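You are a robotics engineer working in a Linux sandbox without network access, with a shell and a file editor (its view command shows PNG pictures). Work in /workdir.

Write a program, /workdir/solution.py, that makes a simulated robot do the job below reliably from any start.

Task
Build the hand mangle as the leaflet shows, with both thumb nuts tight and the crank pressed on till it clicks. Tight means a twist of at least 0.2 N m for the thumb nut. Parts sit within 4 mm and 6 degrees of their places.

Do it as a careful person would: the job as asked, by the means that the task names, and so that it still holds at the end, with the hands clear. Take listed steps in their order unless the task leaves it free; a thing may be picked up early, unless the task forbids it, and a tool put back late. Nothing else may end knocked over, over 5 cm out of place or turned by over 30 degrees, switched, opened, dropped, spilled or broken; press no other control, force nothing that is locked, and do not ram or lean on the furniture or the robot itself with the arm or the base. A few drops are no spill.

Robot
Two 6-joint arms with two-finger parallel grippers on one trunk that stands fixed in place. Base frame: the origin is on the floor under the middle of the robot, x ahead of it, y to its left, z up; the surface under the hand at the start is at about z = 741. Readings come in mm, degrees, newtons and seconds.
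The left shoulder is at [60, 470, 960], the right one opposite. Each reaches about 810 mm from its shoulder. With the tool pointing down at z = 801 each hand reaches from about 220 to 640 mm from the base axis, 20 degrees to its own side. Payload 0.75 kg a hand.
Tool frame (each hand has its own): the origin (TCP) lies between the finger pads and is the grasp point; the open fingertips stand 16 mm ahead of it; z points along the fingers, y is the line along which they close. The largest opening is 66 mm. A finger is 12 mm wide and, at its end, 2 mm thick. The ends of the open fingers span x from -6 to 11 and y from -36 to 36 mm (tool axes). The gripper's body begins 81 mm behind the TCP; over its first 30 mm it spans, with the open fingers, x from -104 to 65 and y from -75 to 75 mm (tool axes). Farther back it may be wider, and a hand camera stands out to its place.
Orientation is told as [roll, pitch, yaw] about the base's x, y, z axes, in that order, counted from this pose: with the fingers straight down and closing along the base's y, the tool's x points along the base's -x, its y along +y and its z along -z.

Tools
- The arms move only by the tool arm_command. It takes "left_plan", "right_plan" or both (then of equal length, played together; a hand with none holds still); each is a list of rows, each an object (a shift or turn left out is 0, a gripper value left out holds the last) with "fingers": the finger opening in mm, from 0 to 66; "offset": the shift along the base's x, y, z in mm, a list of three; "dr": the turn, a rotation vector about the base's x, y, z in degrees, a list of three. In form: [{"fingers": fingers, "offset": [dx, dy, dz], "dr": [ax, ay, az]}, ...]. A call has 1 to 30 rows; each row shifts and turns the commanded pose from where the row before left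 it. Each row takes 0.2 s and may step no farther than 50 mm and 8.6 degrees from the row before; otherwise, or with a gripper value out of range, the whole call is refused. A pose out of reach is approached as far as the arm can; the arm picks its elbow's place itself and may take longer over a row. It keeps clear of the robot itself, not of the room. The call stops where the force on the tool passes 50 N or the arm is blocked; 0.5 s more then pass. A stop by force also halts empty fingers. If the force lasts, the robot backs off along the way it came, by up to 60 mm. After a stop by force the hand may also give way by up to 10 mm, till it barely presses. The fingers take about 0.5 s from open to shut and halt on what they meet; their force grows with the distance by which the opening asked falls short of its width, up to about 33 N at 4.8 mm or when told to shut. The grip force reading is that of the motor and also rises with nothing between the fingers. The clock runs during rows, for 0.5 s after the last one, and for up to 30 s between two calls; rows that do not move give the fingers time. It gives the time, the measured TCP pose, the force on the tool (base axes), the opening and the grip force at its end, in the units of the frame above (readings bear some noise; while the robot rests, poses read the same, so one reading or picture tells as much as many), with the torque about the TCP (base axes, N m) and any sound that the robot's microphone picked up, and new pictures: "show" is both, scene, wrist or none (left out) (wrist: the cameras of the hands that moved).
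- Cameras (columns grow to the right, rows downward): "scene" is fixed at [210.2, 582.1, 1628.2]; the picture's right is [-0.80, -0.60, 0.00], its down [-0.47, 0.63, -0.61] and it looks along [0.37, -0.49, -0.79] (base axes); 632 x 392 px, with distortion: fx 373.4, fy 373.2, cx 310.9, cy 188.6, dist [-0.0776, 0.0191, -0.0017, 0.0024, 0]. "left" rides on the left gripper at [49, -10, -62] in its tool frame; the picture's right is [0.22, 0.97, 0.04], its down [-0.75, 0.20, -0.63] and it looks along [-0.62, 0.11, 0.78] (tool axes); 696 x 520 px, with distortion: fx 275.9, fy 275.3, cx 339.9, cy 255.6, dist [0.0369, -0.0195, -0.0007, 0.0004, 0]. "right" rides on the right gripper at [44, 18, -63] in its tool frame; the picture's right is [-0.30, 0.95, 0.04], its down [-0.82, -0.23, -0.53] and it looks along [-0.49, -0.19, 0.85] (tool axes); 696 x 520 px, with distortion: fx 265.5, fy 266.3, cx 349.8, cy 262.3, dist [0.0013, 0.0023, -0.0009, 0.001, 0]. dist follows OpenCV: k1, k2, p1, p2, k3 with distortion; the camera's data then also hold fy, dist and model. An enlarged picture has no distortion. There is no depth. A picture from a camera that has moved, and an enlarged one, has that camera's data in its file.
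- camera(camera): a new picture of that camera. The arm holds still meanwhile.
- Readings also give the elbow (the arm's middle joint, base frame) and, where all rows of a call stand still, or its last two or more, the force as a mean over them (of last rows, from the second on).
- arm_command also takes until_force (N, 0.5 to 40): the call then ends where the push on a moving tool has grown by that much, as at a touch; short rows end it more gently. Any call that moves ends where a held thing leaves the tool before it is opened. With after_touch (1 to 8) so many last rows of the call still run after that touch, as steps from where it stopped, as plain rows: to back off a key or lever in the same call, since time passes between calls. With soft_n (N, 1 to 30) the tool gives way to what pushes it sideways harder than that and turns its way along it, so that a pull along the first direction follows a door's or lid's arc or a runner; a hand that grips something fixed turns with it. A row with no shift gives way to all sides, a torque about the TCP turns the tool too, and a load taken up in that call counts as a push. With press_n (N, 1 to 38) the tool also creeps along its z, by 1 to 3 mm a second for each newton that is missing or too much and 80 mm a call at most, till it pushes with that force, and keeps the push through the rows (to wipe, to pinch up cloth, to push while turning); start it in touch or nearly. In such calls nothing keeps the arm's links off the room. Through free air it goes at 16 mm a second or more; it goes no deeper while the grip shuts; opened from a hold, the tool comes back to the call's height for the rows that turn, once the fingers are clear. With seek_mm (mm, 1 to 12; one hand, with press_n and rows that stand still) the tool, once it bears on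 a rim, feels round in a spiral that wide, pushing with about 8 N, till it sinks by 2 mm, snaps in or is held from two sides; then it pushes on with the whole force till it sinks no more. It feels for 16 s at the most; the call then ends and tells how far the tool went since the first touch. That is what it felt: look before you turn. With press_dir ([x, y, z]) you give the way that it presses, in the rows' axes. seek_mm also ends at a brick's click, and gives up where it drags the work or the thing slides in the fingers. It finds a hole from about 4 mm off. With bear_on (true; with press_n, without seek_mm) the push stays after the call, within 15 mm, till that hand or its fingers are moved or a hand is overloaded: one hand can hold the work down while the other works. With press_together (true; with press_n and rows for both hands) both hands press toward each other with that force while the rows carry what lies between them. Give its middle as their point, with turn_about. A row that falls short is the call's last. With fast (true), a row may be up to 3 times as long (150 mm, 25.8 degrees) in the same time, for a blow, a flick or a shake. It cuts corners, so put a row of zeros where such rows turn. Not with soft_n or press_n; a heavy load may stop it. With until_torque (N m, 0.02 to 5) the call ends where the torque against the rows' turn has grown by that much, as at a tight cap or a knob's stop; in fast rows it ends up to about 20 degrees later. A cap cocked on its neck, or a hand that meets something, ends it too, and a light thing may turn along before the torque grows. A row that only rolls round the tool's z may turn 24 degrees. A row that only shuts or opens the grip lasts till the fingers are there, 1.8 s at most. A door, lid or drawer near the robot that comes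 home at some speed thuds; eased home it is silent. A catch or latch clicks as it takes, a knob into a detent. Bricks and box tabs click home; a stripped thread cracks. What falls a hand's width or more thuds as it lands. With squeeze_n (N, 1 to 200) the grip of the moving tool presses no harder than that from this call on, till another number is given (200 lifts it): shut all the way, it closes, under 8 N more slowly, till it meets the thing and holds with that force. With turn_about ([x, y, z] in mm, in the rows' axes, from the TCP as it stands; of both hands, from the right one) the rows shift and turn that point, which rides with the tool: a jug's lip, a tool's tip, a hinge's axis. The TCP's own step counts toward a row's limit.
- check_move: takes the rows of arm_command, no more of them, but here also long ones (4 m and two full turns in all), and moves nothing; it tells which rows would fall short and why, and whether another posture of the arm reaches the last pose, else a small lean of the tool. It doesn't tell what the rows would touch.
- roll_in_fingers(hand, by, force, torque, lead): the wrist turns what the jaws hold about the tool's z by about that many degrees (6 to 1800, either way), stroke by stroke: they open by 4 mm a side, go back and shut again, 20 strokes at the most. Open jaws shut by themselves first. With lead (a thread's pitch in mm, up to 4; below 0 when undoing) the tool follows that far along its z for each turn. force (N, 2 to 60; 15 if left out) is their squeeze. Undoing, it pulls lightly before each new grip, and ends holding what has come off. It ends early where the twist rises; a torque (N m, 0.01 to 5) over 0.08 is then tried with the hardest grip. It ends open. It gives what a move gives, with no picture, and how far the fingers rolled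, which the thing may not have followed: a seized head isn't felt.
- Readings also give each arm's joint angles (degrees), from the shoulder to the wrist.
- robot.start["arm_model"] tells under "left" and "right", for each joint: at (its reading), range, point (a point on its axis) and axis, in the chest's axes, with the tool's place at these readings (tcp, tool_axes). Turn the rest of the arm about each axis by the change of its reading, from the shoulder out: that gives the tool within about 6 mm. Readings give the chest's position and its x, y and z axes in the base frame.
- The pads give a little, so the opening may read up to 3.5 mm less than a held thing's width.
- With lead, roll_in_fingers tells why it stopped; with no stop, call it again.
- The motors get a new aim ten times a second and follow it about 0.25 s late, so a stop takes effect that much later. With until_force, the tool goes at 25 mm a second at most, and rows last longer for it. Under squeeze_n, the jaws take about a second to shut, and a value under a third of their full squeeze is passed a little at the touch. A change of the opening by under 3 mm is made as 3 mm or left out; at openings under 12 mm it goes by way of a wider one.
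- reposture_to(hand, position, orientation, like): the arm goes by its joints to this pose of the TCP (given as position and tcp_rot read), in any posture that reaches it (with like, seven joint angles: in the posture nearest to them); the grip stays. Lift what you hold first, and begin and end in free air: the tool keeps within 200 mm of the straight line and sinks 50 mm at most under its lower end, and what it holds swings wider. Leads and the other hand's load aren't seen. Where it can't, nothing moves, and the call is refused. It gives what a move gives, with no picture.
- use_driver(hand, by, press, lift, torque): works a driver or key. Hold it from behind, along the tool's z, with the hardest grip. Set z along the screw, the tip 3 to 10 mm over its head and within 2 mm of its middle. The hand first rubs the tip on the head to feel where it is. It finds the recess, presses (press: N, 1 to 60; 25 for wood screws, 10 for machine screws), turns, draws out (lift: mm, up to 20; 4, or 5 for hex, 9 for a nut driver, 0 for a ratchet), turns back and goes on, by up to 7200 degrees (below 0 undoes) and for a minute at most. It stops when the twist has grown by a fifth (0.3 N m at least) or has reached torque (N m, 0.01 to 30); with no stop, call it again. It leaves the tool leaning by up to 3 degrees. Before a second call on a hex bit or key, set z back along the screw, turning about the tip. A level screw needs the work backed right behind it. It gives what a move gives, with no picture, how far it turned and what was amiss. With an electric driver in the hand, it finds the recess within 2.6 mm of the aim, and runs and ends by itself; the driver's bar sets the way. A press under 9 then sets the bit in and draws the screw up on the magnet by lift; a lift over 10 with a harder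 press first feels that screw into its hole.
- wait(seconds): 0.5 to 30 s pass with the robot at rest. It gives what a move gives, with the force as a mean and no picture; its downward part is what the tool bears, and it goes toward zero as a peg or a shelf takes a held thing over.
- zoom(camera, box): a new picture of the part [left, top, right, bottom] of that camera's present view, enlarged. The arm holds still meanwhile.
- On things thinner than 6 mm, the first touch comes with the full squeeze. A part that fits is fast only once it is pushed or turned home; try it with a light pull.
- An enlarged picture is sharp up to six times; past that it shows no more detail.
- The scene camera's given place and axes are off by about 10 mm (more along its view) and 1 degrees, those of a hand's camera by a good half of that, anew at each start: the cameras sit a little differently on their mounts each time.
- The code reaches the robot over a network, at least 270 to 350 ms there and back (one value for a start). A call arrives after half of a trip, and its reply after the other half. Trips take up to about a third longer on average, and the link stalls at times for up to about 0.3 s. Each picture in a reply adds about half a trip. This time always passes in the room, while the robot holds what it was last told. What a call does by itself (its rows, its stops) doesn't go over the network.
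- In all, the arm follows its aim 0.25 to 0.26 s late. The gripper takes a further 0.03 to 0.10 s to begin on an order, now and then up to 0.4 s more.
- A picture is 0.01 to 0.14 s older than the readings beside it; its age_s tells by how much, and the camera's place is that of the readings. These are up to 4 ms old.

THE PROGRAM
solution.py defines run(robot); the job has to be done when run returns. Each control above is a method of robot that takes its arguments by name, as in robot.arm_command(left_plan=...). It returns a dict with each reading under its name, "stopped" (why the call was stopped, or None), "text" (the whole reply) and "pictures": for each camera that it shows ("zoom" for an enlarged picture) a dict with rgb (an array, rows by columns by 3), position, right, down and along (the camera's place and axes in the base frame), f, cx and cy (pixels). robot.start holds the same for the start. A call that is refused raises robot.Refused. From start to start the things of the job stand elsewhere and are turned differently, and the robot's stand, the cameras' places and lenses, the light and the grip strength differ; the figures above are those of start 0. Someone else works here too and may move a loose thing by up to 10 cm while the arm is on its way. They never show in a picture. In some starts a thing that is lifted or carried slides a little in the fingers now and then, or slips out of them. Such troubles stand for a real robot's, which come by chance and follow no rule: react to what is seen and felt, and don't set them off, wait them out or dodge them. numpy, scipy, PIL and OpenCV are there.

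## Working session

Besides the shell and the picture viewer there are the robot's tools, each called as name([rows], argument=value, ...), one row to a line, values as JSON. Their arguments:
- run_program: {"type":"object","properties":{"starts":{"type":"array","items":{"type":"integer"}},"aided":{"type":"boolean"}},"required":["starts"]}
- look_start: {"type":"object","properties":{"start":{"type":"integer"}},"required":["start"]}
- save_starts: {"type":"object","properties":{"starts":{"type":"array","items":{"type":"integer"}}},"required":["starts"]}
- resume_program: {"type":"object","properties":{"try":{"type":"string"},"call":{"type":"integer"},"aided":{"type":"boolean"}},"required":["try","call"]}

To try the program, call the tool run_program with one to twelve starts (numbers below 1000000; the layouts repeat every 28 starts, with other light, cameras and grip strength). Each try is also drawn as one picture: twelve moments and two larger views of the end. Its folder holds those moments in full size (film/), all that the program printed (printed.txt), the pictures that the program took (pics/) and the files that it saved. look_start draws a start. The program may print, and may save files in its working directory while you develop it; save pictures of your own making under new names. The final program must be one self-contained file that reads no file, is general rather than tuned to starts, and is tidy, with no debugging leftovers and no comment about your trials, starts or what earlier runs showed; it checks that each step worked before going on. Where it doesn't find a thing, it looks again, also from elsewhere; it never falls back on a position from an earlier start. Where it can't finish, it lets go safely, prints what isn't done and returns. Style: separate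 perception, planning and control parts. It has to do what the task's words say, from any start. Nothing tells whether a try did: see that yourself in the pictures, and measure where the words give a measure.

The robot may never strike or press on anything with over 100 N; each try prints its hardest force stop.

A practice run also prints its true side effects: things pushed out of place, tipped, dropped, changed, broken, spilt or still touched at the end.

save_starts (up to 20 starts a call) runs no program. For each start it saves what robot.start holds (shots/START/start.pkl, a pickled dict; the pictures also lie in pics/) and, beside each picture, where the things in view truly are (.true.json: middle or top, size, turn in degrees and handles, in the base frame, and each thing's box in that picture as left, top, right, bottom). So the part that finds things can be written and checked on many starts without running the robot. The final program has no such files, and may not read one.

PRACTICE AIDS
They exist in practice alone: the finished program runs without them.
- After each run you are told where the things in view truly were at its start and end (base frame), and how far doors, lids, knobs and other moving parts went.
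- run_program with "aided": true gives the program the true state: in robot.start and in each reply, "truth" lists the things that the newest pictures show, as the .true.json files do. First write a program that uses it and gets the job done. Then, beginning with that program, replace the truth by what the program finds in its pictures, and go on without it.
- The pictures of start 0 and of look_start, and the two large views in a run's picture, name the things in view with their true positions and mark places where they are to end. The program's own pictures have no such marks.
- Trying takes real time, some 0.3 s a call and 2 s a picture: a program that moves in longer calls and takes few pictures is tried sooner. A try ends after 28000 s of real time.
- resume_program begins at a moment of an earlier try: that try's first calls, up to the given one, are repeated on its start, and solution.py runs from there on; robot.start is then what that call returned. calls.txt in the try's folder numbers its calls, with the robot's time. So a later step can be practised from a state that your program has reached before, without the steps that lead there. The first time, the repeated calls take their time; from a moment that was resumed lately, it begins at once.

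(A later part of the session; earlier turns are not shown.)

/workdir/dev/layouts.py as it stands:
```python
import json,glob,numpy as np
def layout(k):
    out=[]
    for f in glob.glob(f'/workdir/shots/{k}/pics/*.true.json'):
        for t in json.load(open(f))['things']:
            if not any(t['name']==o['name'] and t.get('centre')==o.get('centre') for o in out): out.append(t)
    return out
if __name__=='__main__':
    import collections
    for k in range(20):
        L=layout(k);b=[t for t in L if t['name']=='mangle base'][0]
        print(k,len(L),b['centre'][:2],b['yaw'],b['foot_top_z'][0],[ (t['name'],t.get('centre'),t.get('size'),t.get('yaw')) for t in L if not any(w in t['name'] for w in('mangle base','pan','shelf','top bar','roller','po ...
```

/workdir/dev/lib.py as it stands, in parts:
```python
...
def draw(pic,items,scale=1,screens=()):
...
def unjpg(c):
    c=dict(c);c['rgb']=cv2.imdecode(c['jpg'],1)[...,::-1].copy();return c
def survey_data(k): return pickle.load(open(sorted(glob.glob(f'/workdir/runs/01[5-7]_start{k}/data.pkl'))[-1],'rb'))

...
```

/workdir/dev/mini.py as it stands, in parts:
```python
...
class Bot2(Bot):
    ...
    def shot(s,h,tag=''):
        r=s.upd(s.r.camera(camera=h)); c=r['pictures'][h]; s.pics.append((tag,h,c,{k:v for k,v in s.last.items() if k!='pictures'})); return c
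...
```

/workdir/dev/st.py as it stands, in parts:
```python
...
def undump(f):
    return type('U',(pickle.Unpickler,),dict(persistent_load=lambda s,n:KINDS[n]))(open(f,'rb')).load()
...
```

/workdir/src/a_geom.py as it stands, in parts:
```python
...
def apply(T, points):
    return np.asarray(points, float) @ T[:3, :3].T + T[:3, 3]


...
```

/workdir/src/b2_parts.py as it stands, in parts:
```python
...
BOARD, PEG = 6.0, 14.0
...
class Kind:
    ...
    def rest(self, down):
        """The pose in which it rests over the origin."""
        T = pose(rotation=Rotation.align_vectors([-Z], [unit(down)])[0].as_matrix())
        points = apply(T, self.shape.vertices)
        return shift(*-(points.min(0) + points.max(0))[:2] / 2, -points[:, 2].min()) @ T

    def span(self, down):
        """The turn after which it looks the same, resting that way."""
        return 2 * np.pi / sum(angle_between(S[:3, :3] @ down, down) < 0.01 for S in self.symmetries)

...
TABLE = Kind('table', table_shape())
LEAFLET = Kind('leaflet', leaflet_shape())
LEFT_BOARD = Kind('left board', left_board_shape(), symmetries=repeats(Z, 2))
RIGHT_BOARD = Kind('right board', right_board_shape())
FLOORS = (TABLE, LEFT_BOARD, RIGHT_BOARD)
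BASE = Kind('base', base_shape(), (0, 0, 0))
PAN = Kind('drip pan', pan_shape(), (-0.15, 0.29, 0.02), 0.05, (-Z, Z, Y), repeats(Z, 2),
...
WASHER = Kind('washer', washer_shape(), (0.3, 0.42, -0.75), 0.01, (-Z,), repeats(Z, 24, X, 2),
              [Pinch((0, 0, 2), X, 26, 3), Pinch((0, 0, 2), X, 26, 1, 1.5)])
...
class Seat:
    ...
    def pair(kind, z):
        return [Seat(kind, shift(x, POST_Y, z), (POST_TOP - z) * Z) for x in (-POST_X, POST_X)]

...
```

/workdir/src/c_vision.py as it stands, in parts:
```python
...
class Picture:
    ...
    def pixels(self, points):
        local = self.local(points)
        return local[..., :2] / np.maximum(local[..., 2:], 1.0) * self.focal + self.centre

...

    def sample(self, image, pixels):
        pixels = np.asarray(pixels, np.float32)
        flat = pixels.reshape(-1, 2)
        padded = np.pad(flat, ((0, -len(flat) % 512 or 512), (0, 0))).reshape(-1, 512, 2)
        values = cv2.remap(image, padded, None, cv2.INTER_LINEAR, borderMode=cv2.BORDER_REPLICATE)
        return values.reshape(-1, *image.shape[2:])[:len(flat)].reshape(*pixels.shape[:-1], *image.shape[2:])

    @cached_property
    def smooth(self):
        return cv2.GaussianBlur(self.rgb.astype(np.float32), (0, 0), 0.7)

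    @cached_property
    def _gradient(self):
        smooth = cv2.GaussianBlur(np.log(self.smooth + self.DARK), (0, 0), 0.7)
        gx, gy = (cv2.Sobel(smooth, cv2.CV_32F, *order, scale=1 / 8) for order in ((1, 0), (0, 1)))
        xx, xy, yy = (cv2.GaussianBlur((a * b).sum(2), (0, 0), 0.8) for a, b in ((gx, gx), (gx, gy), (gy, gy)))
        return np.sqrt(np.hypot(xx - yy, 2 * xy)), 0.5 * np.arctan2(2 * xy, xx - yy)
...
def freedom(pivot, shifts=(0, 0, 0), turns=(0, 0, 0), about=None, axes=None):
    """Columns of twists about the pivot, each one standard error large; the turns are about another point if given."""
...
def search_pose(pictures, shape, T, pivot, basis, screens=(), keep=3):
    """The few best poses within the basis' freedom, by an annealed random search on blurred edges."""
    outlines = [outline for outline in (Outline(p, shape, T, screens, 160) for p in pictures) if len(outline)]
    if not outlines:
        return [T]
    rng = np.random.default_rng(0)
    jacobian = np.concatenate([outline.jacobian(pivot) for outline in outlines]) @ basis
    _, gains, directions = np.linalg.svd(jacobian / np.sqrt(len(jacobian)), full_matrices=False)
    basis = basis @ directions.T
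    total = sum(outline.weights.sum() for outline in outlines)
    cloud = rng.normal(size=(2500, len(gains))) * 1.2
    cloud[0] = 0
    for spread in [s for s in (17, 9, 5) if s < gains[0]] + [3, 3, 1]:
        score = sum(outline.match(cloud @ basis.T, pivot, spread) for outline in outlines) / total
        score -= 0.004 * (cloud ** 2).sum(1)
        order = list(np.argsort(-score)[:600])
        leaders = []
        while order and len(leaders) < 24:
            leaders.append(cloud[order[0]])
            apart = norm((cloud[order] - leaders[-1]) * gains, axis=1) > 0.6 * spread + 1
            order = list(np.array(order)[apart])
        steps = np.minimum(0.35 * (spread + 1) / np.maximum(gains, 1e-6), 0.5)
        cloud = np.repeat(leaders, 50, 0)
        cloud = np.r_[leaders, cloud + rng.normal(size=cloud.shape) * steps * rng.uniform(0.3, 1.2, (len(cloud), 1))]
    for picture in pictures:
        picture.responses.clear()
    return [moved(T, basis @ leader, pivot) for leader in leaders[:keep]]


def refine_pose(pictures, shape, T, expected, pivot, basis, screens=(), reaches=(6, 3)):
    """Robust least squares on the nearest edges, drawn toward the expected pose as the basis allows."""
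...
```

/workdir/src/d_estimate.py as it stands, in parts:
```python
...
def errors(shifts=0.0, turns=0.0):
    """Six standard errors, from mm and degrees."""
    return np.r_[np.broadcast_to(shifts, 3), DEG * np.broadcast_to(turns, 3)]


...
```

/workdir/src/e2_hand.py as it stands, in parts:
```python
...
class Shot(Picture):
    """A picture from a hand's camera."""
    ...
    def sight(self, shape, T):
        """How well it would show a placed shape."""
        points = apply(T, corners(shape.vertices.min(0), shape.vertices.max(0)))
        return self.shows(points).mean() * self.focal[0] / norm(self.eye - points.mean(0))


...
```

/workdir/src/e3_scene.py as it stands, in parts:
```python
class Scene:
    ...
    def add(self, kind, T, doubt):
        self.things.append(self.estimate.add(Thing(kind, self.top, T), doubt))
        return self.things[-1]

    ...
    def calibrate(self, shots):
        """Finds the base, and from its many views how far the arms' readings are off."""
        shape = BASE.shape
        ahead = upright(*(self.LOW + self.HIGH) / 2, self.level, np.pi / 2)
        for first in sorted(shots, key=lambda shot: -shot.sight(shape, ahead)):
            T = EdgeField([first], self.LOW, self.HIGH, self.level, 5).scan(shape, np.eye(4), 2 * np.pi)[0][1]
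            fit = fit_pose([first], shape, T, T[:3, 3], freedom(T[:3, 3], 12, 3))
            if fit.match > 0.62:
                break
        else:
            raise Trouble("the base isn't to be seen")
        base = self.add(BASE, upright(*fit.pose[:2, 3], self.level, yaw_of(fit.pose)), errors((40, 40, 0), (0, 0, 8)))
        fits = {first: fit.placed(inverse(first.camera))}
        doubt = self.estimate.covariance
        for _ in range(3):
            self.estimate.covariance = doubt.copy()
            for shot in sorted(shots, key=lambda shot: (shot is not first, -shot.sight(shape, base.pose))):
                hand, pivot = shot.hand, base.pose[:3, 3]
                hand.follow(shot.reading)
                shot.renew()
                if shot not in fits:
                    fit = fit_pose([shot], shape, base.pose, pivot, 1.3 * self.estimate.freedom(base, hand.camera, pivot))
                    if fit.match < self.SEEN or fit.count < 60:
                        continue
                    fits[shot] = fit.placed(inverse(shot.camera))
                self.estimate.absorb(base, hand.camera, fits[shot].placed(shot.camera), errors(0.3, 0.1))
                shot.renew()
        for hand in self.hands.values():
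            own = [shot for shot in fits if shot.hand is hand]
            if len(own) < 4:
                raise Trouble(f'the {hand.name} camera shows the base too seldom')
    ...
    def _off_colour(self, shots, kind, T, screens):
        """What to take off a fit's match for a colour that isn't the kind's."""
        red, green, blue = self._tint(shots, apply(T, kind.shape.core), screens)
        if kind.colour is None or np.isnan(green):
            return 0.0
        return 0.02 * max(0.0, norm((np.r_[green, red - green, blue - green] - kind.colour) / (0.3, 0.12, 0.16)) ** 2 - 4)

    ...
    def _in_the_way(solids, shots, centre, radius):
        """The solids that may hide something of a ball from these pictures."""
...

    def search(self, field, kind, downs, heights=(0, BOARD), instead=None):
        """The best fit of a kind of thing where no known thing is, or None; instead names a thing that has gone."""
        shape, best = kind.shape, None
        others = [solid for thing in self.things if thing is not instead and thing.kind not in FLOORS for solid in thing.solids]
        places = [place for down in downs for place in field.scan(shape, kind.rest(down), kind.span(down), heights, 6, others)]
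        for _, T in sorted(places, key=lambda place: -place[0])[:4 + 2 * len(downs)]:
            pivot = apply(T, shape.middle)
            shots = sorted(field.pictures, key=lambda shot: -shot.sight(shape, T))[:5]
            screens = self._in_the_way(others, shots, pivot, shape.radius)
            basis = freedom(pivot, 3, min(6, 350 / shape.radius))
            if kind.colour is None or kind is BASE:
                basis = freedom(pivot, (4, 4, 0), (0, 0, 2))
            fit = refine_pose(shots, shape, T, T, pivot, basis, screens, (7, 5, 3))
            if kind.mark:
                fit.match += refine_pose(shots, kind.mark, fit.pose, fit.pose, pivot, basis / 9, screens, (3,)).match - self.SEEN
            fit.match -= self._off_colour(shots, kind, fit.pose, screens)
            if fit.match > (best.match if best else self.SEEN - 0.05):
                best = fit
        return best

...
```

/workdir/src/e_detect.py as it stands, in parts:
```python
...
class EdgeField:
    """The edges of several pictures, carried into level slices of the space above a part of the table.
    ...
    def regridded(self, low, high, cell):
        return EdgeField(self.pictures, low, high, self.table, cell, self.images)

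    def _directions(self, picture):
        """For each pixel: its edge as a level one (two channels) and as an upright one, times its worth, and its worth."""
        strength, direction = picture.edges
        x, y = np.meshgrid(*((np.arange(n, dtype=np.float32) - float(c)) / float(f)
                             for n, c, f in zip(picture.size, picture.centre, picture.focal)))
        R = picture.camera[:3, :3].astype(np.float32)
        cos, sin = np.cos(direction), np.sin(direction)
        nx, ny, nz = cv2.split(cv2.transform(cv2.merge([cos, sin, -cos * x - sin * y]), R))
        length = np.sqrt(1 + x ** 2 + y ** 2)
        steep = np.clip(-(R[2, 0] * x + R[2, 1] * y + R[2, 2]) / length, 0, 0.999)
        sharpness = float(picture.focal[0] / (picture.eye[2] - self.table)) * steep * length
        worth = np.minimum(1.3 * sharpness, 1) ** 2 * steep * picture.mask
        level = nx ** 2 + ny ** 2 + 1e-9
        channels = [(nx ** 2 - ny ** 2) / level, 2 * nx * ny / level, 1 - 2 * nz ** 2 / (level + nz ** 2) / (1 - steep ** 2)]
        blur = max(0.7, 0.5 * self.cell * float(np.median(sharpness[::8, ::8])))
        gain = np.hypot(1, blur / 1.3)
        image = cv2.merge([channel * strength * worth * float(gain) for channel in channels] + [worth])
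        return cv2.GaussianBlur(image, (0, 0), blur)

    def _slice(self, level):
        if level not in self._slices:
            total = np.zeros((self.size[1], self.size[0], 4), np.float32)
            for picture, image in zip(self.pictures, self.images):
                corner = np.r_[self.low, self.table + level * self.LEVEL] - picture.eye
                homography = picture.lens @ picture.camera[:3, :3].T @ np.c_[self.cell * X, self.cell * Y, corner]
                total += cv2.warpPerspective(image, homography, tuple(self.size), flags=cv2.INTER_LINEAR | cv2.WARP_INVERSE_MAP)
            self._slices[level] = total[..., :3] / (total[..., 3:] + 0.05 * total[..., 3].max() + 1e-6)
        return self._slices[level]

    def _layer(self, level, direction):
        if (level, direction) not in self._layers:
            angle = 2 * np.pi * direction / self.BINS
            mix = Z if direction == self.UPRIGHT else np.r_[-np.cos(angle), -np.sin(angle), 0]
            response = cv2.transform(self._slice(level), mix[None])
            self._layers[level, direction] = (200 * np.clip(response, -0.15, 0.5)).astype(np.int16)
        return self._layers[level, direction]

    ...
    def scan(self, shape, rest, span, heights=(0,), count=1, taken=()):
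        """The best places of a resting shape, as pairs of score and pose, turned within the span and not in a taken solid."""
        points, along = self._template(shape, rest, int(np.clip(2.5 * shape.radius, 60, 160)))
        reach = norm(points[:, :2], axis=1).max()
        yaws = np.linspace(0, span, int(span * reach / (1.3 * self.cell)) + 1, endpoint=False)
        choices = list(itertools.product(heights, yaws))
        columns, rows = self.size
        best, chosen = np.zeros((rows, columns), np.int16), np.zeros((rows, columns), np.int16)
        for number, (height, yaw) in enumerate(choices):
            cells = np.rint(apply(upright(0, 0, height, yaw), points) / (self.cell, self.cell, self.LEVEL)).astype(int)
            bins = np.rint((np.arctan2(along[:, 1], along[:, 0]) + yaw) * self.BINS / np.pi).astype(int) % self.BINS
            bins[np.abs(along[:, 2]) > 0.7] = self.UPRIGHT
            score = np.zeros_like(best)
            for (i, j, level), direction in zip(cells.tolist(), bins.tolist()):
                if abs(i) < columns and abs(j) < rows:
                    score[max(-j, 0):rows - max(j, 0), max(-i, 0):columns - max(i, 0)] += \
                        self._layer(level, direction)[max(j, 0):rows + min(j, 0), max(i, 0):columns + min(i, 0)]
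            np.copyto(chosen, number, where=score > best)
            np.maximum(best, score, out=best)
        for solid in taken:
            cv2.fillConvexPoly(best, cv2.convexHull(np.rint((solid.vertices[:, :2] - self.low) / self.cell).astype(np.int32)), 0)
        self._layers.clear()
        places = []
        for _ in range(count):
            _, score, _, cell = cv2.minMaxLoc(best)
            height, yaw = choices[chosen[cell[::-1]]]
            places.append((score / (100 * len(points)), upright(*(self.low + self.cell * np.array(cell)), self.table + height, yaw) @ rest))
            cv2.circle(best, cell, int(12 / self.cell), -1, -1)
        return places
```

View /workdir/leaf.png

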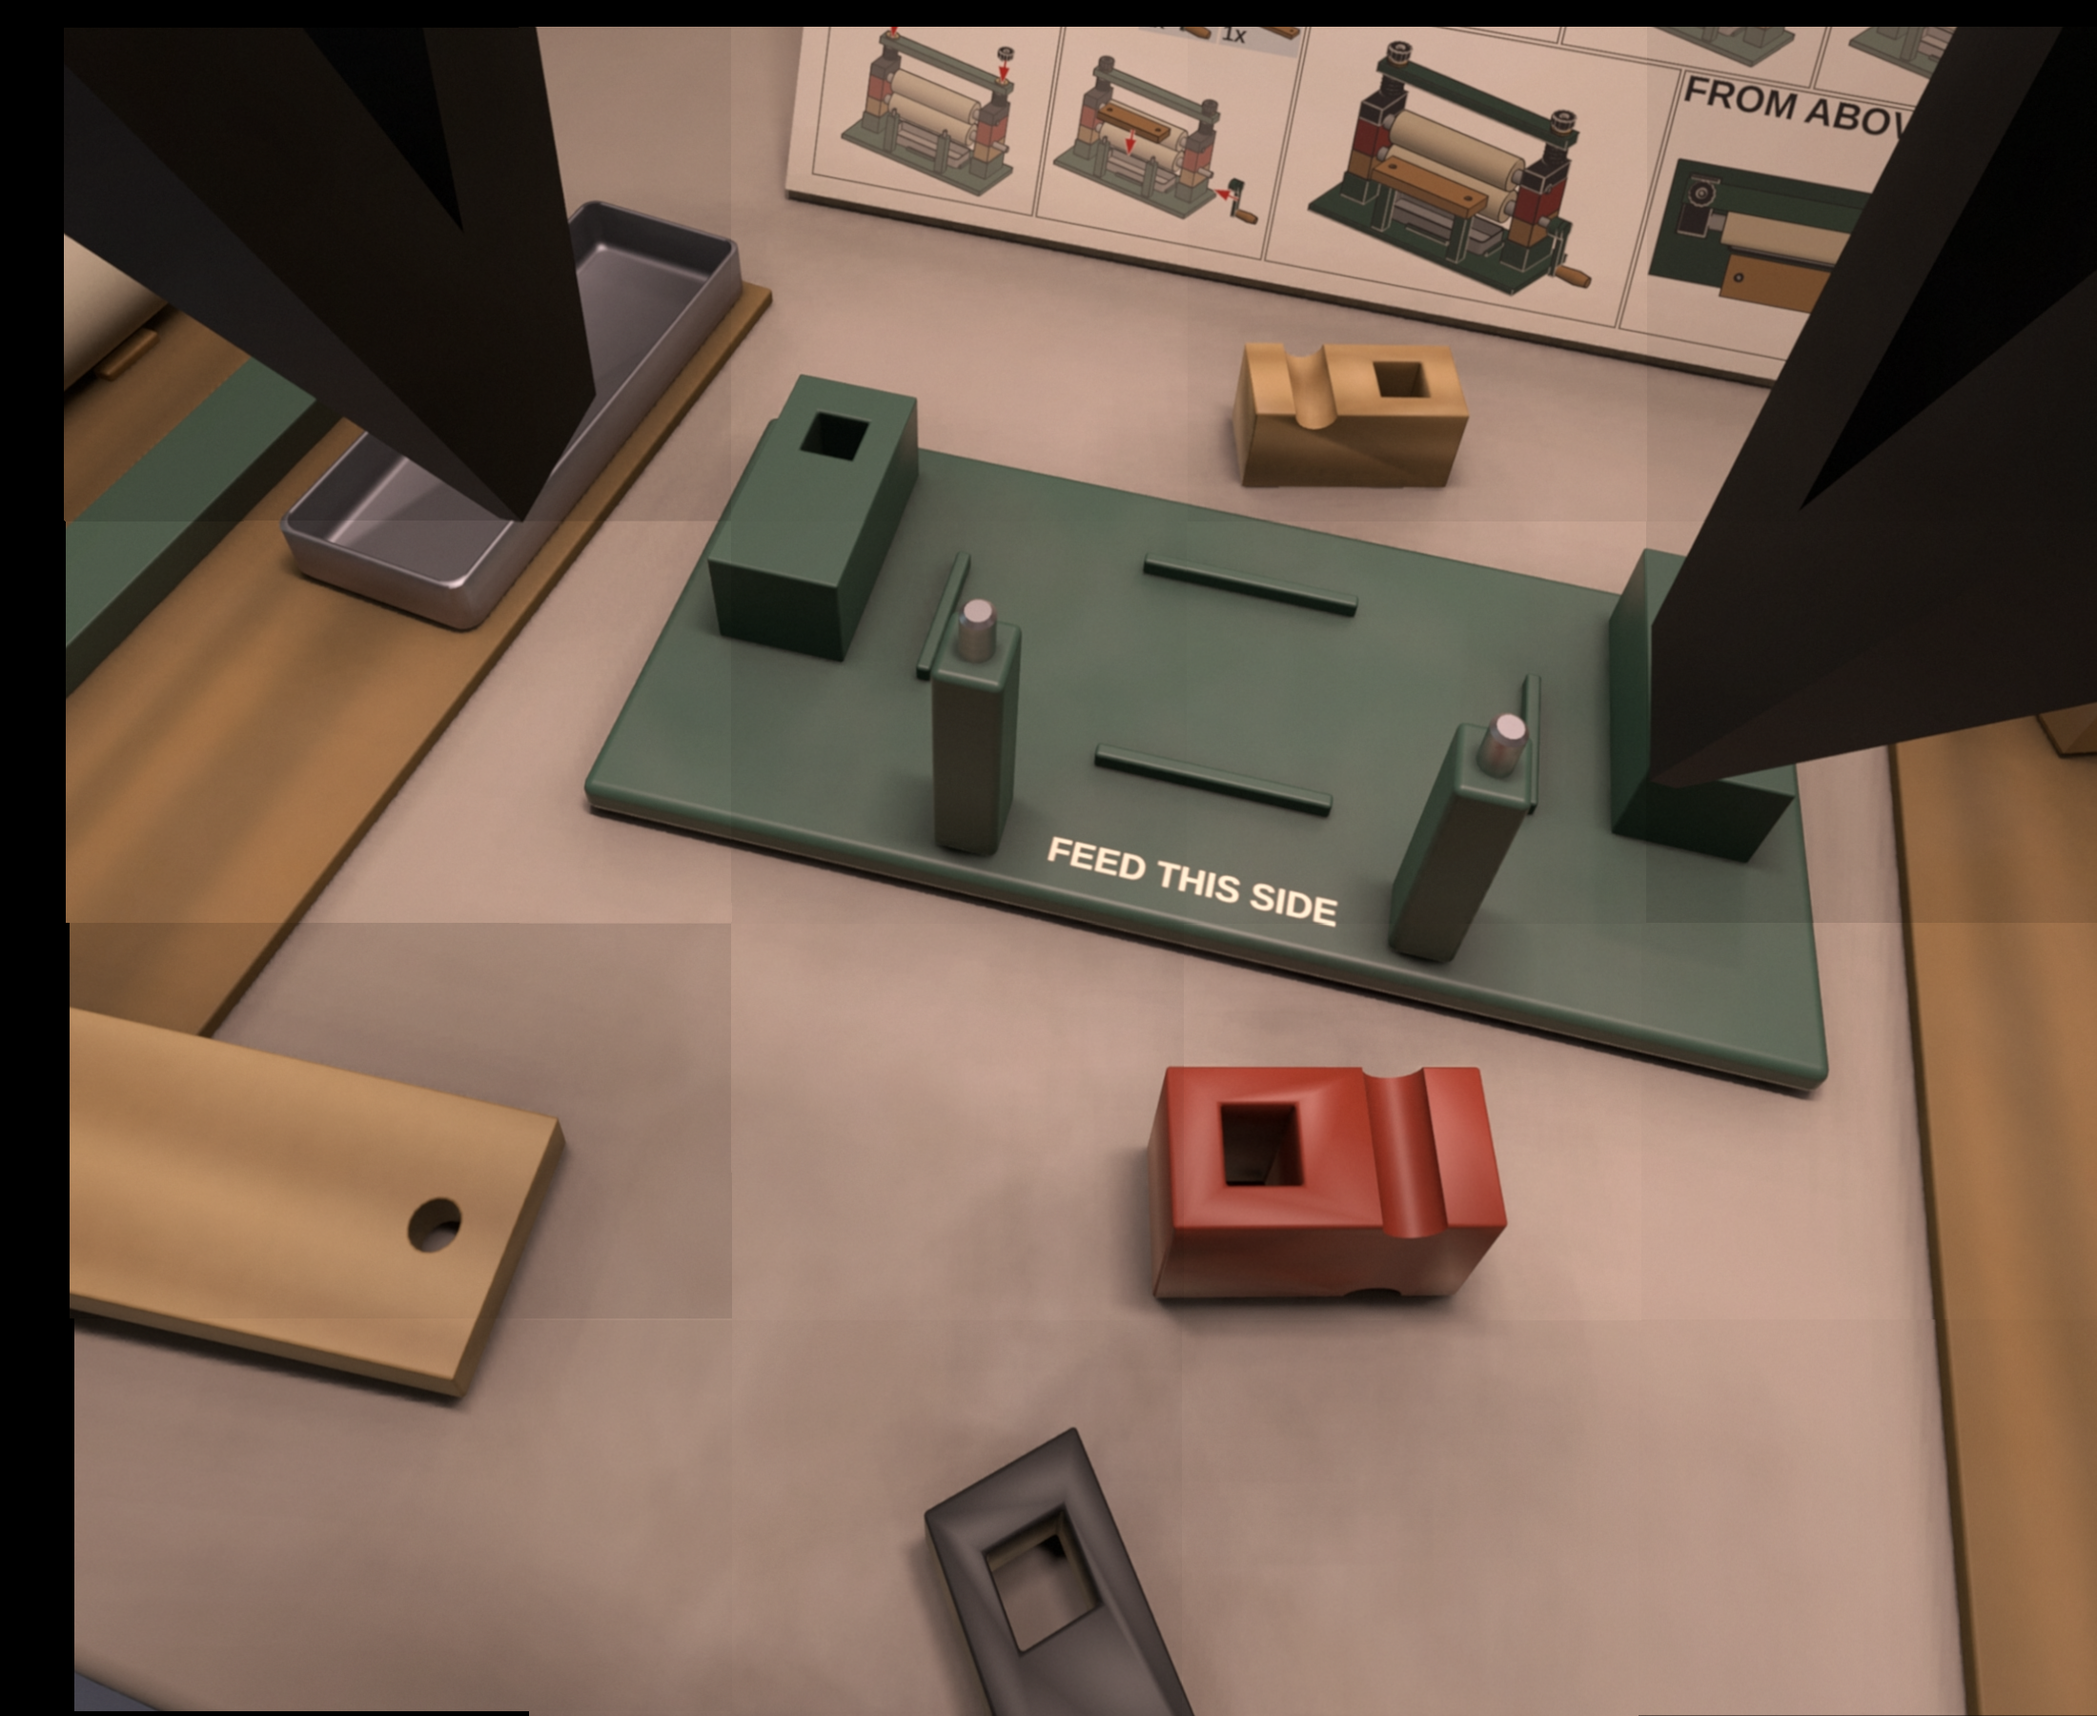

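View /workdir/start0/pics/000_scene.png

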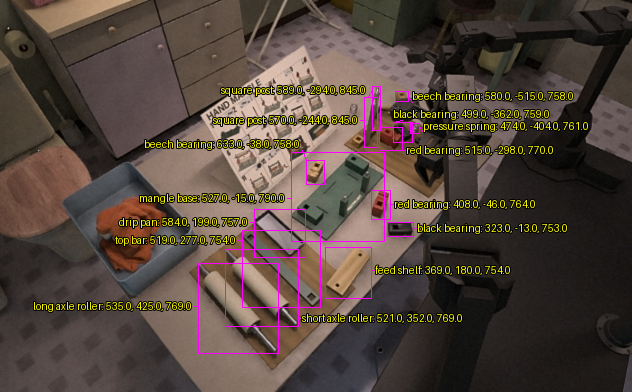

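```bash
cd /workdir; rm -f m1.png m2.png; python - <<'E'
import re
def sub(f,a,b):
    s=open(f).read();assert s.count(a)==1,(f,a,s.count(a));open(f,'w').write(s.replace(a,b))
f='src/e_detect.py'
sub(f,"return cv2.GaussianBlur(image, (0, 0), blur)","return (4000 * cv2.GaussianBlur(image, (0, 0), blur)).astype(np.int16)")
sub(f,"self._slices[level] = total[..., :3] / (total[..., 3:] + 0.05 * total[..., 3].max() + 1e-6)","mean = total[..., :3] / (total[..., 3:] + 0.05 * total[..., 3].max() + 1e-6)\n            self._slices[level] = np.rint(200 * mean).astype(np.int16)")
sub(f,"""            response = cv2.transform(self._slice(level), mix[None])
            self._layers[level, direction] = (200 * np.clip(response, -0.15, 0.5)).astype(np.int16)
""","""            self._layers[level, direction] = np.clip(cv2.transform(self._slice(level), mix[None]), -30, 100)
""")
sub(f,"        self._layers.clear()\n","        self._layers.clear()\n        self._slices = {level: edges for level, edges in self._slices.items() if level < 16}\n")
sub(f,"        strength, direction = picture.edges\n","        strength, direction = picture.edges\n        picture.shed()\n")
f='src/c_vision.py'
sub(f,"""    @cached_property
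    def smooth(self):""","""    def shed(self):
        \"\"\"Frees the memory of what can be worked out again.\"\"\"
        for name in ('smooth', '_gradient'):
            self.__dict__.pop(name, None)
        self.responses.clear()

    @cached_property
    def smooth(self):""")
sub(f,"""    for picture in pictures:
        picture.responses.clear()
    return [moved""","""    return [moved""")
f='src/e3_scene.py'
sub(f,"""                    if fit.match < self.SEEN or fit.count < 60:""","""                    shot.shed()
                    if fit.match < self.SEEN or fit.count < 60:""")
sub(f,"""            if fit.match > 0.62:""","""            first.shed()
            if fit.match > 0.62:""")
s=open(f).read()
i=s.index("    def search(self")
s=s[:i]+'''    def search(self, field, kind, downs, instead=None, tries=6):
        """The best fit of a kind of thing where no known thing is, or None; instead names a thing that has gone."""
        shape, level = kind.shape, kind in FIXTURES or kind is BASE
        heights = (0,) if level else (0, BOARD, PEG) if kind is WASHER else (0, BOARD)
        others = [solid for thing in self.things if thing is not instead and thing.kind not in FLOORS for solid in thing.solids]
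        places = [place for down in downs for place in field.scan(shape, kind.rest(down), kind.span(down), heights, tries, others)]
        fits = []
        for score, T in sorted(places, key=lambda place: -place[0])[:tries + len(downs)]:
            pivot = apply(T, shape.middle)
            shots = sorted(field.pictures, key=lambda shot: -shot.sight(shape, T))[:5]
            screens = self._in_the_way(others, shots, pivot, shape.radius)
            basis = freedom(pivot, (4, 4, 0), (0, 0, 2)) if level else freedom(pivot, 3, min(6, 350 / shape.radius))
            fit = refine_pose(shots, shape, T, T, pivot, basis, screens, (7, 5, 3))
            fit.match -= self._off_colour(shots, kind, fit.pose, screens)
            if kind.mark:
                score += refine_pose(shots, kind.mark, fit.pose, fit.pose, pivot, basis / 9, screens, (3,)).match
            if fit.match > (0.15 if kind in FIXTURES else 0.45):
                fits.append((score + fit.match, fit))
        return max(fits, key=lambda pair: pair[0])[1] if fits else None

    def take_stock(self, shots, kinds):
        """Adds what the pictures show of these kinds; returns those that they don't."""
        fine = EdgeField(shots, self.LOW, self.HIGH, self.level)
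        coarse = fine.regridded((100, -800), (1000, 800), 4)
        missing = []
        for kind in kinds:
            fit = self.search(coarse if kind.shape.radius > 120 else fine, kind, kind.downs[:1])
            if fit:
                self.add(kind, fit.pose, errors(2.5, min(4, 150 / kind.shape.radius))).match = fit.match
            else:
                missing.append(kind)
        return missing
'''
open(f,'w').write(s)
sub('src/b2_parts.py',"FLOORS = (TABLE, LEFT_BOARD, RIGHT_BOARD)\n","FLOORS = (TABLE, RIGHT_BOARD, LEFT_BOARD)\nFIXTURES = (LEAFLET, *FLOORS)\n")
E
cat > dev/ed.py <<'E'
def sub(f,a,b):
    f='/workdir/src/'+f if not f.startswith('/') else f
    import glob;f=glob.glob(f+'*')[0]
    s=open(f).read();assert s.count(a)==1,(f,a,s.count(a));open(f,'w').write(s.replace(a,b))
def between(f,a,b,new):
    "replace from the start of a up to (not including) b; b None = end of file"
    import glob;f=glob.glob('/workdir/src/'+f+'*')[0]
    s=open(f).read();assert s.count(a)==1,(f,a,s.count(a));i=s.index(a);j=len(s) if b is None else s.index(b,i+1)
    open(f,'w').write(s[:i]+new+s[j:])
E
cd dev; (python st.py 0 1 2 3 5 > o1.txt 2>&1 &  python st.py 6 8 13 15 18 > o2.txt 2>&1; wait); cat o1.txt o2.txt
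```

```text
0 11+23 s 306 MB []  tabe 32 leat 65 rigd 54 lefd 62 squt 63(2) squt 62(3) lonr 60(4) shor 59(3) topr 76(2) drin 69(0) feef 68(2) redg 77(2) redg 73(1) beeg 74(2) beeg 76(3) blag 77(2) blag 76(2) wasr 72(64) wasr 73(1) thut 69 thut 72 preg 64(1) preg 69(231) crak 56
1 10+22 s 310 MB []  tabe 54 leat 56 rigd 61 lefd 54 squt 63(1) squt 64(1) lonr 50(1) shor 56(0) topr 72(1) drin 64(3) feef 67(2) redg 71(2) redg 71(2) beeg 66(1) beeg 70(0) blag 80(1) blag 64(1) wasr 66(63) wasr 65(5) thut 67 thut 67 preg 65(4) preg 64(138) crak 70
2 11+21 s 313 MB []  tabe 45 leat 42 rigd 59 lefd 49 squt 62(3) squt 56(4) lonr 51(3) shor 56(4) topr 80(2) drin 68(5) feef 69(1) redg 73(2) redg 67(3) beeg 73(2) beeg 77(2) blag 77(2) blag 69(2) wasr 77(2) wasr 73(64) thut 72 thut 66 preg 62(2) preg 61(116) crak 72
3 10+21 s 313 MB ['beech bearing']  tabe 54 leat 57 rigd 38 lefd 43 squt 66(6) squt 62(3) lonr 52(2) shor 70(1) topr 76(1) drin 69(2) feef 85(2) redg 74(2) redg 71(0) beeg 72(3) blag 79(1) blag 73(0) wasr 68(66) wasr 67(1) thut 76 thut 71 preg 68(152) preg 64(1) crak 68
5 10+23 s 314 MB []  tabe 46 leat 47 rigd 50 lefd 49 squt 59(3) squt 59(2) lonr 57(3) shor 66(0) topr 79(0) drin 67(1) feef 74(0) redg 73(1) redg 81(2) beeg 71(2) beeg 67(2) blag 67(3) blag 76(1) wasr 69(65) wasr 62(3) thut 74 thut 72 preg 68(2) preg 62(165) crak 61
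6 11+23 s 311 MB []  tabe 41 leat 54 rigd 70 lefd 59 squt 68(4) squt 68(2) lonr 55(6) shor 60(4) topr 81(4) drin 72(5) feef 75(2) redg 73(5) redg 49(3) beeg 77(7) beeg 73(7) blag 77(4) blag 75(4) wasr 70(5) wasr 69(63) thut 80 thut 73 preg 68(227) preg 65(5) crak 70
8 10+22 s 313 MB []  tabe 38 leat 36 rigd 63 lefd 54 squt 66(0) squt 68(0) lonr 49(3) shor 63(2) topr 78(2) drin 66(4) feef 76(1) redg 80(1) redg 75(0) beeg 73(2) beeg 63(3) blag 73(0) blag 72(2) wasr 77(1) wasr 70(63) thut 72 thut 72 preg 60(1) preg 56(216) crak 67
13 10+22 s 314 MB []  tabe 35 leat 53 rigd 72 lefd 72 squt 60(2) squt 60(1) lonr 52(7) shor 63(4) topr 81(2) drin 76(3) feef 74(1) redg 80(2) redg 79(1) beeg 78(2) beeg 81(4) blag 81(4) blag 76(2) wasr 77(64) wasr 78(3) thut 76 thut 77 preg 67(3) preg 63(146) crak 69
15 10+22 s 314 MB []  tabe 33 leat 43 rigd 68 lefd 63 squt 70(1) squt 66(2) lonr 49(5) shor 53(5) topr 70(3) drin 72(2) feef 75(3) redg 66(5) redg 72(2) beeg 70(4) beeg 77(3) blag 71(5) blag 67(4) wasr 70(5) wasr 62(61) thut 79 thut 70 preg 62(5) preg 59(117) crak 60
18 10+23 s 315 MB []  tabe 37 leat 37 rigd 69 lefd 61 squt 69(1) squt 65(0) lonr 53(77) shor 60(74) topr 78(1) drin 66(2) feef 64(0) redg 75(1) redg 70(0) beeg 77(1) beeg 76(1) blag 79(1) blag 69(1) wasr 75(2) wasr 69(62) thut 82 thut 71 preg 68(114) preg 66(0) crak 68
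```

```bash
cd /workdir/dev; cat mont.py ../mont.py 2>/dev/null | head -20; cat > v1.py <<'E'
from st import *
def shots_for(S,k):
    D=survey_data(k);return [Shot(S.hands[h],unjpg(cs[0])) for h,cs in D['log'][1:]]
def crops(shots,shape,T,n=4,size=420,over=True):
    out=[]
    for s in sorted(shots,key=lambda s:-s.sight(shape,T))[:n]:
        px=s.pixels(apply(T,shape.vertices));c=(px.min(0)+px.max(0))/2;r=(px.max(0)-px.min(0)).max()*.62+6;sc=size/(2*r)
        im=draw(s,[(shape,T)] if over else [],sc);out.append(cv2.getRectSubPix(im,(size,size),tuple(np.rint(c*sc)+.5)))
    return np.hstack(out)
if __name__=='__main__':
    rows=[]
    for a in sys.argv[1:]:
        k,n=a.split(':');k=int(k);S=undump(f'scene_{k}.pkl');sh=shots_for(S,k)
        for t in S.things:
            if t.kind.name.startswith(n): rows.append(crops(sh,t.kind.shape,t.pose))
    cv2.imwrite('../m.png',np.vstack(rows)[...,::-1])
E
python v1.py 18:long 18:short 8:long
```

```text
import sys,pickle
from PIL import Image,ImageDraw
def mont(ims,cols,out,labels=None,scale=1.0):
    ims=[i if isinstance(i,Image.Image) else Image.fromarray(i) for i in ims]
    if scale!=1: ims=[i.resize((int(i.width*scale),int(i.height*scale)),Image.LANCZOS) for i in ims]
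    w=max(i.width for i in ims);h=max(i.height for i in ims)
    rows=(len(ims)+cols-1)//cols
    M=Image.new('RGB',(w*cols,h*rows))
    d=ImageDraw.Draw(M)
    for k,i in enumerate(ims):
        M.paste(i,((k%cols)*w,(k//cols)*h))
        if labels: d.text(((k%cols)*w+3,(k//cols)*h+3),str(labels[k]),fill=(255,255,0))
    M.save(out)
if __name__=='__main__':
    out=sys.argv[1];cols=int(sys.argv[2]);sc=float(sys.argv[3])
    mont([Image.open(f).convert('RGB') for f in sys.argv[4:]],cols,out,[f.split('/')[-1] for f in sys.argv[4:]],sc)
```

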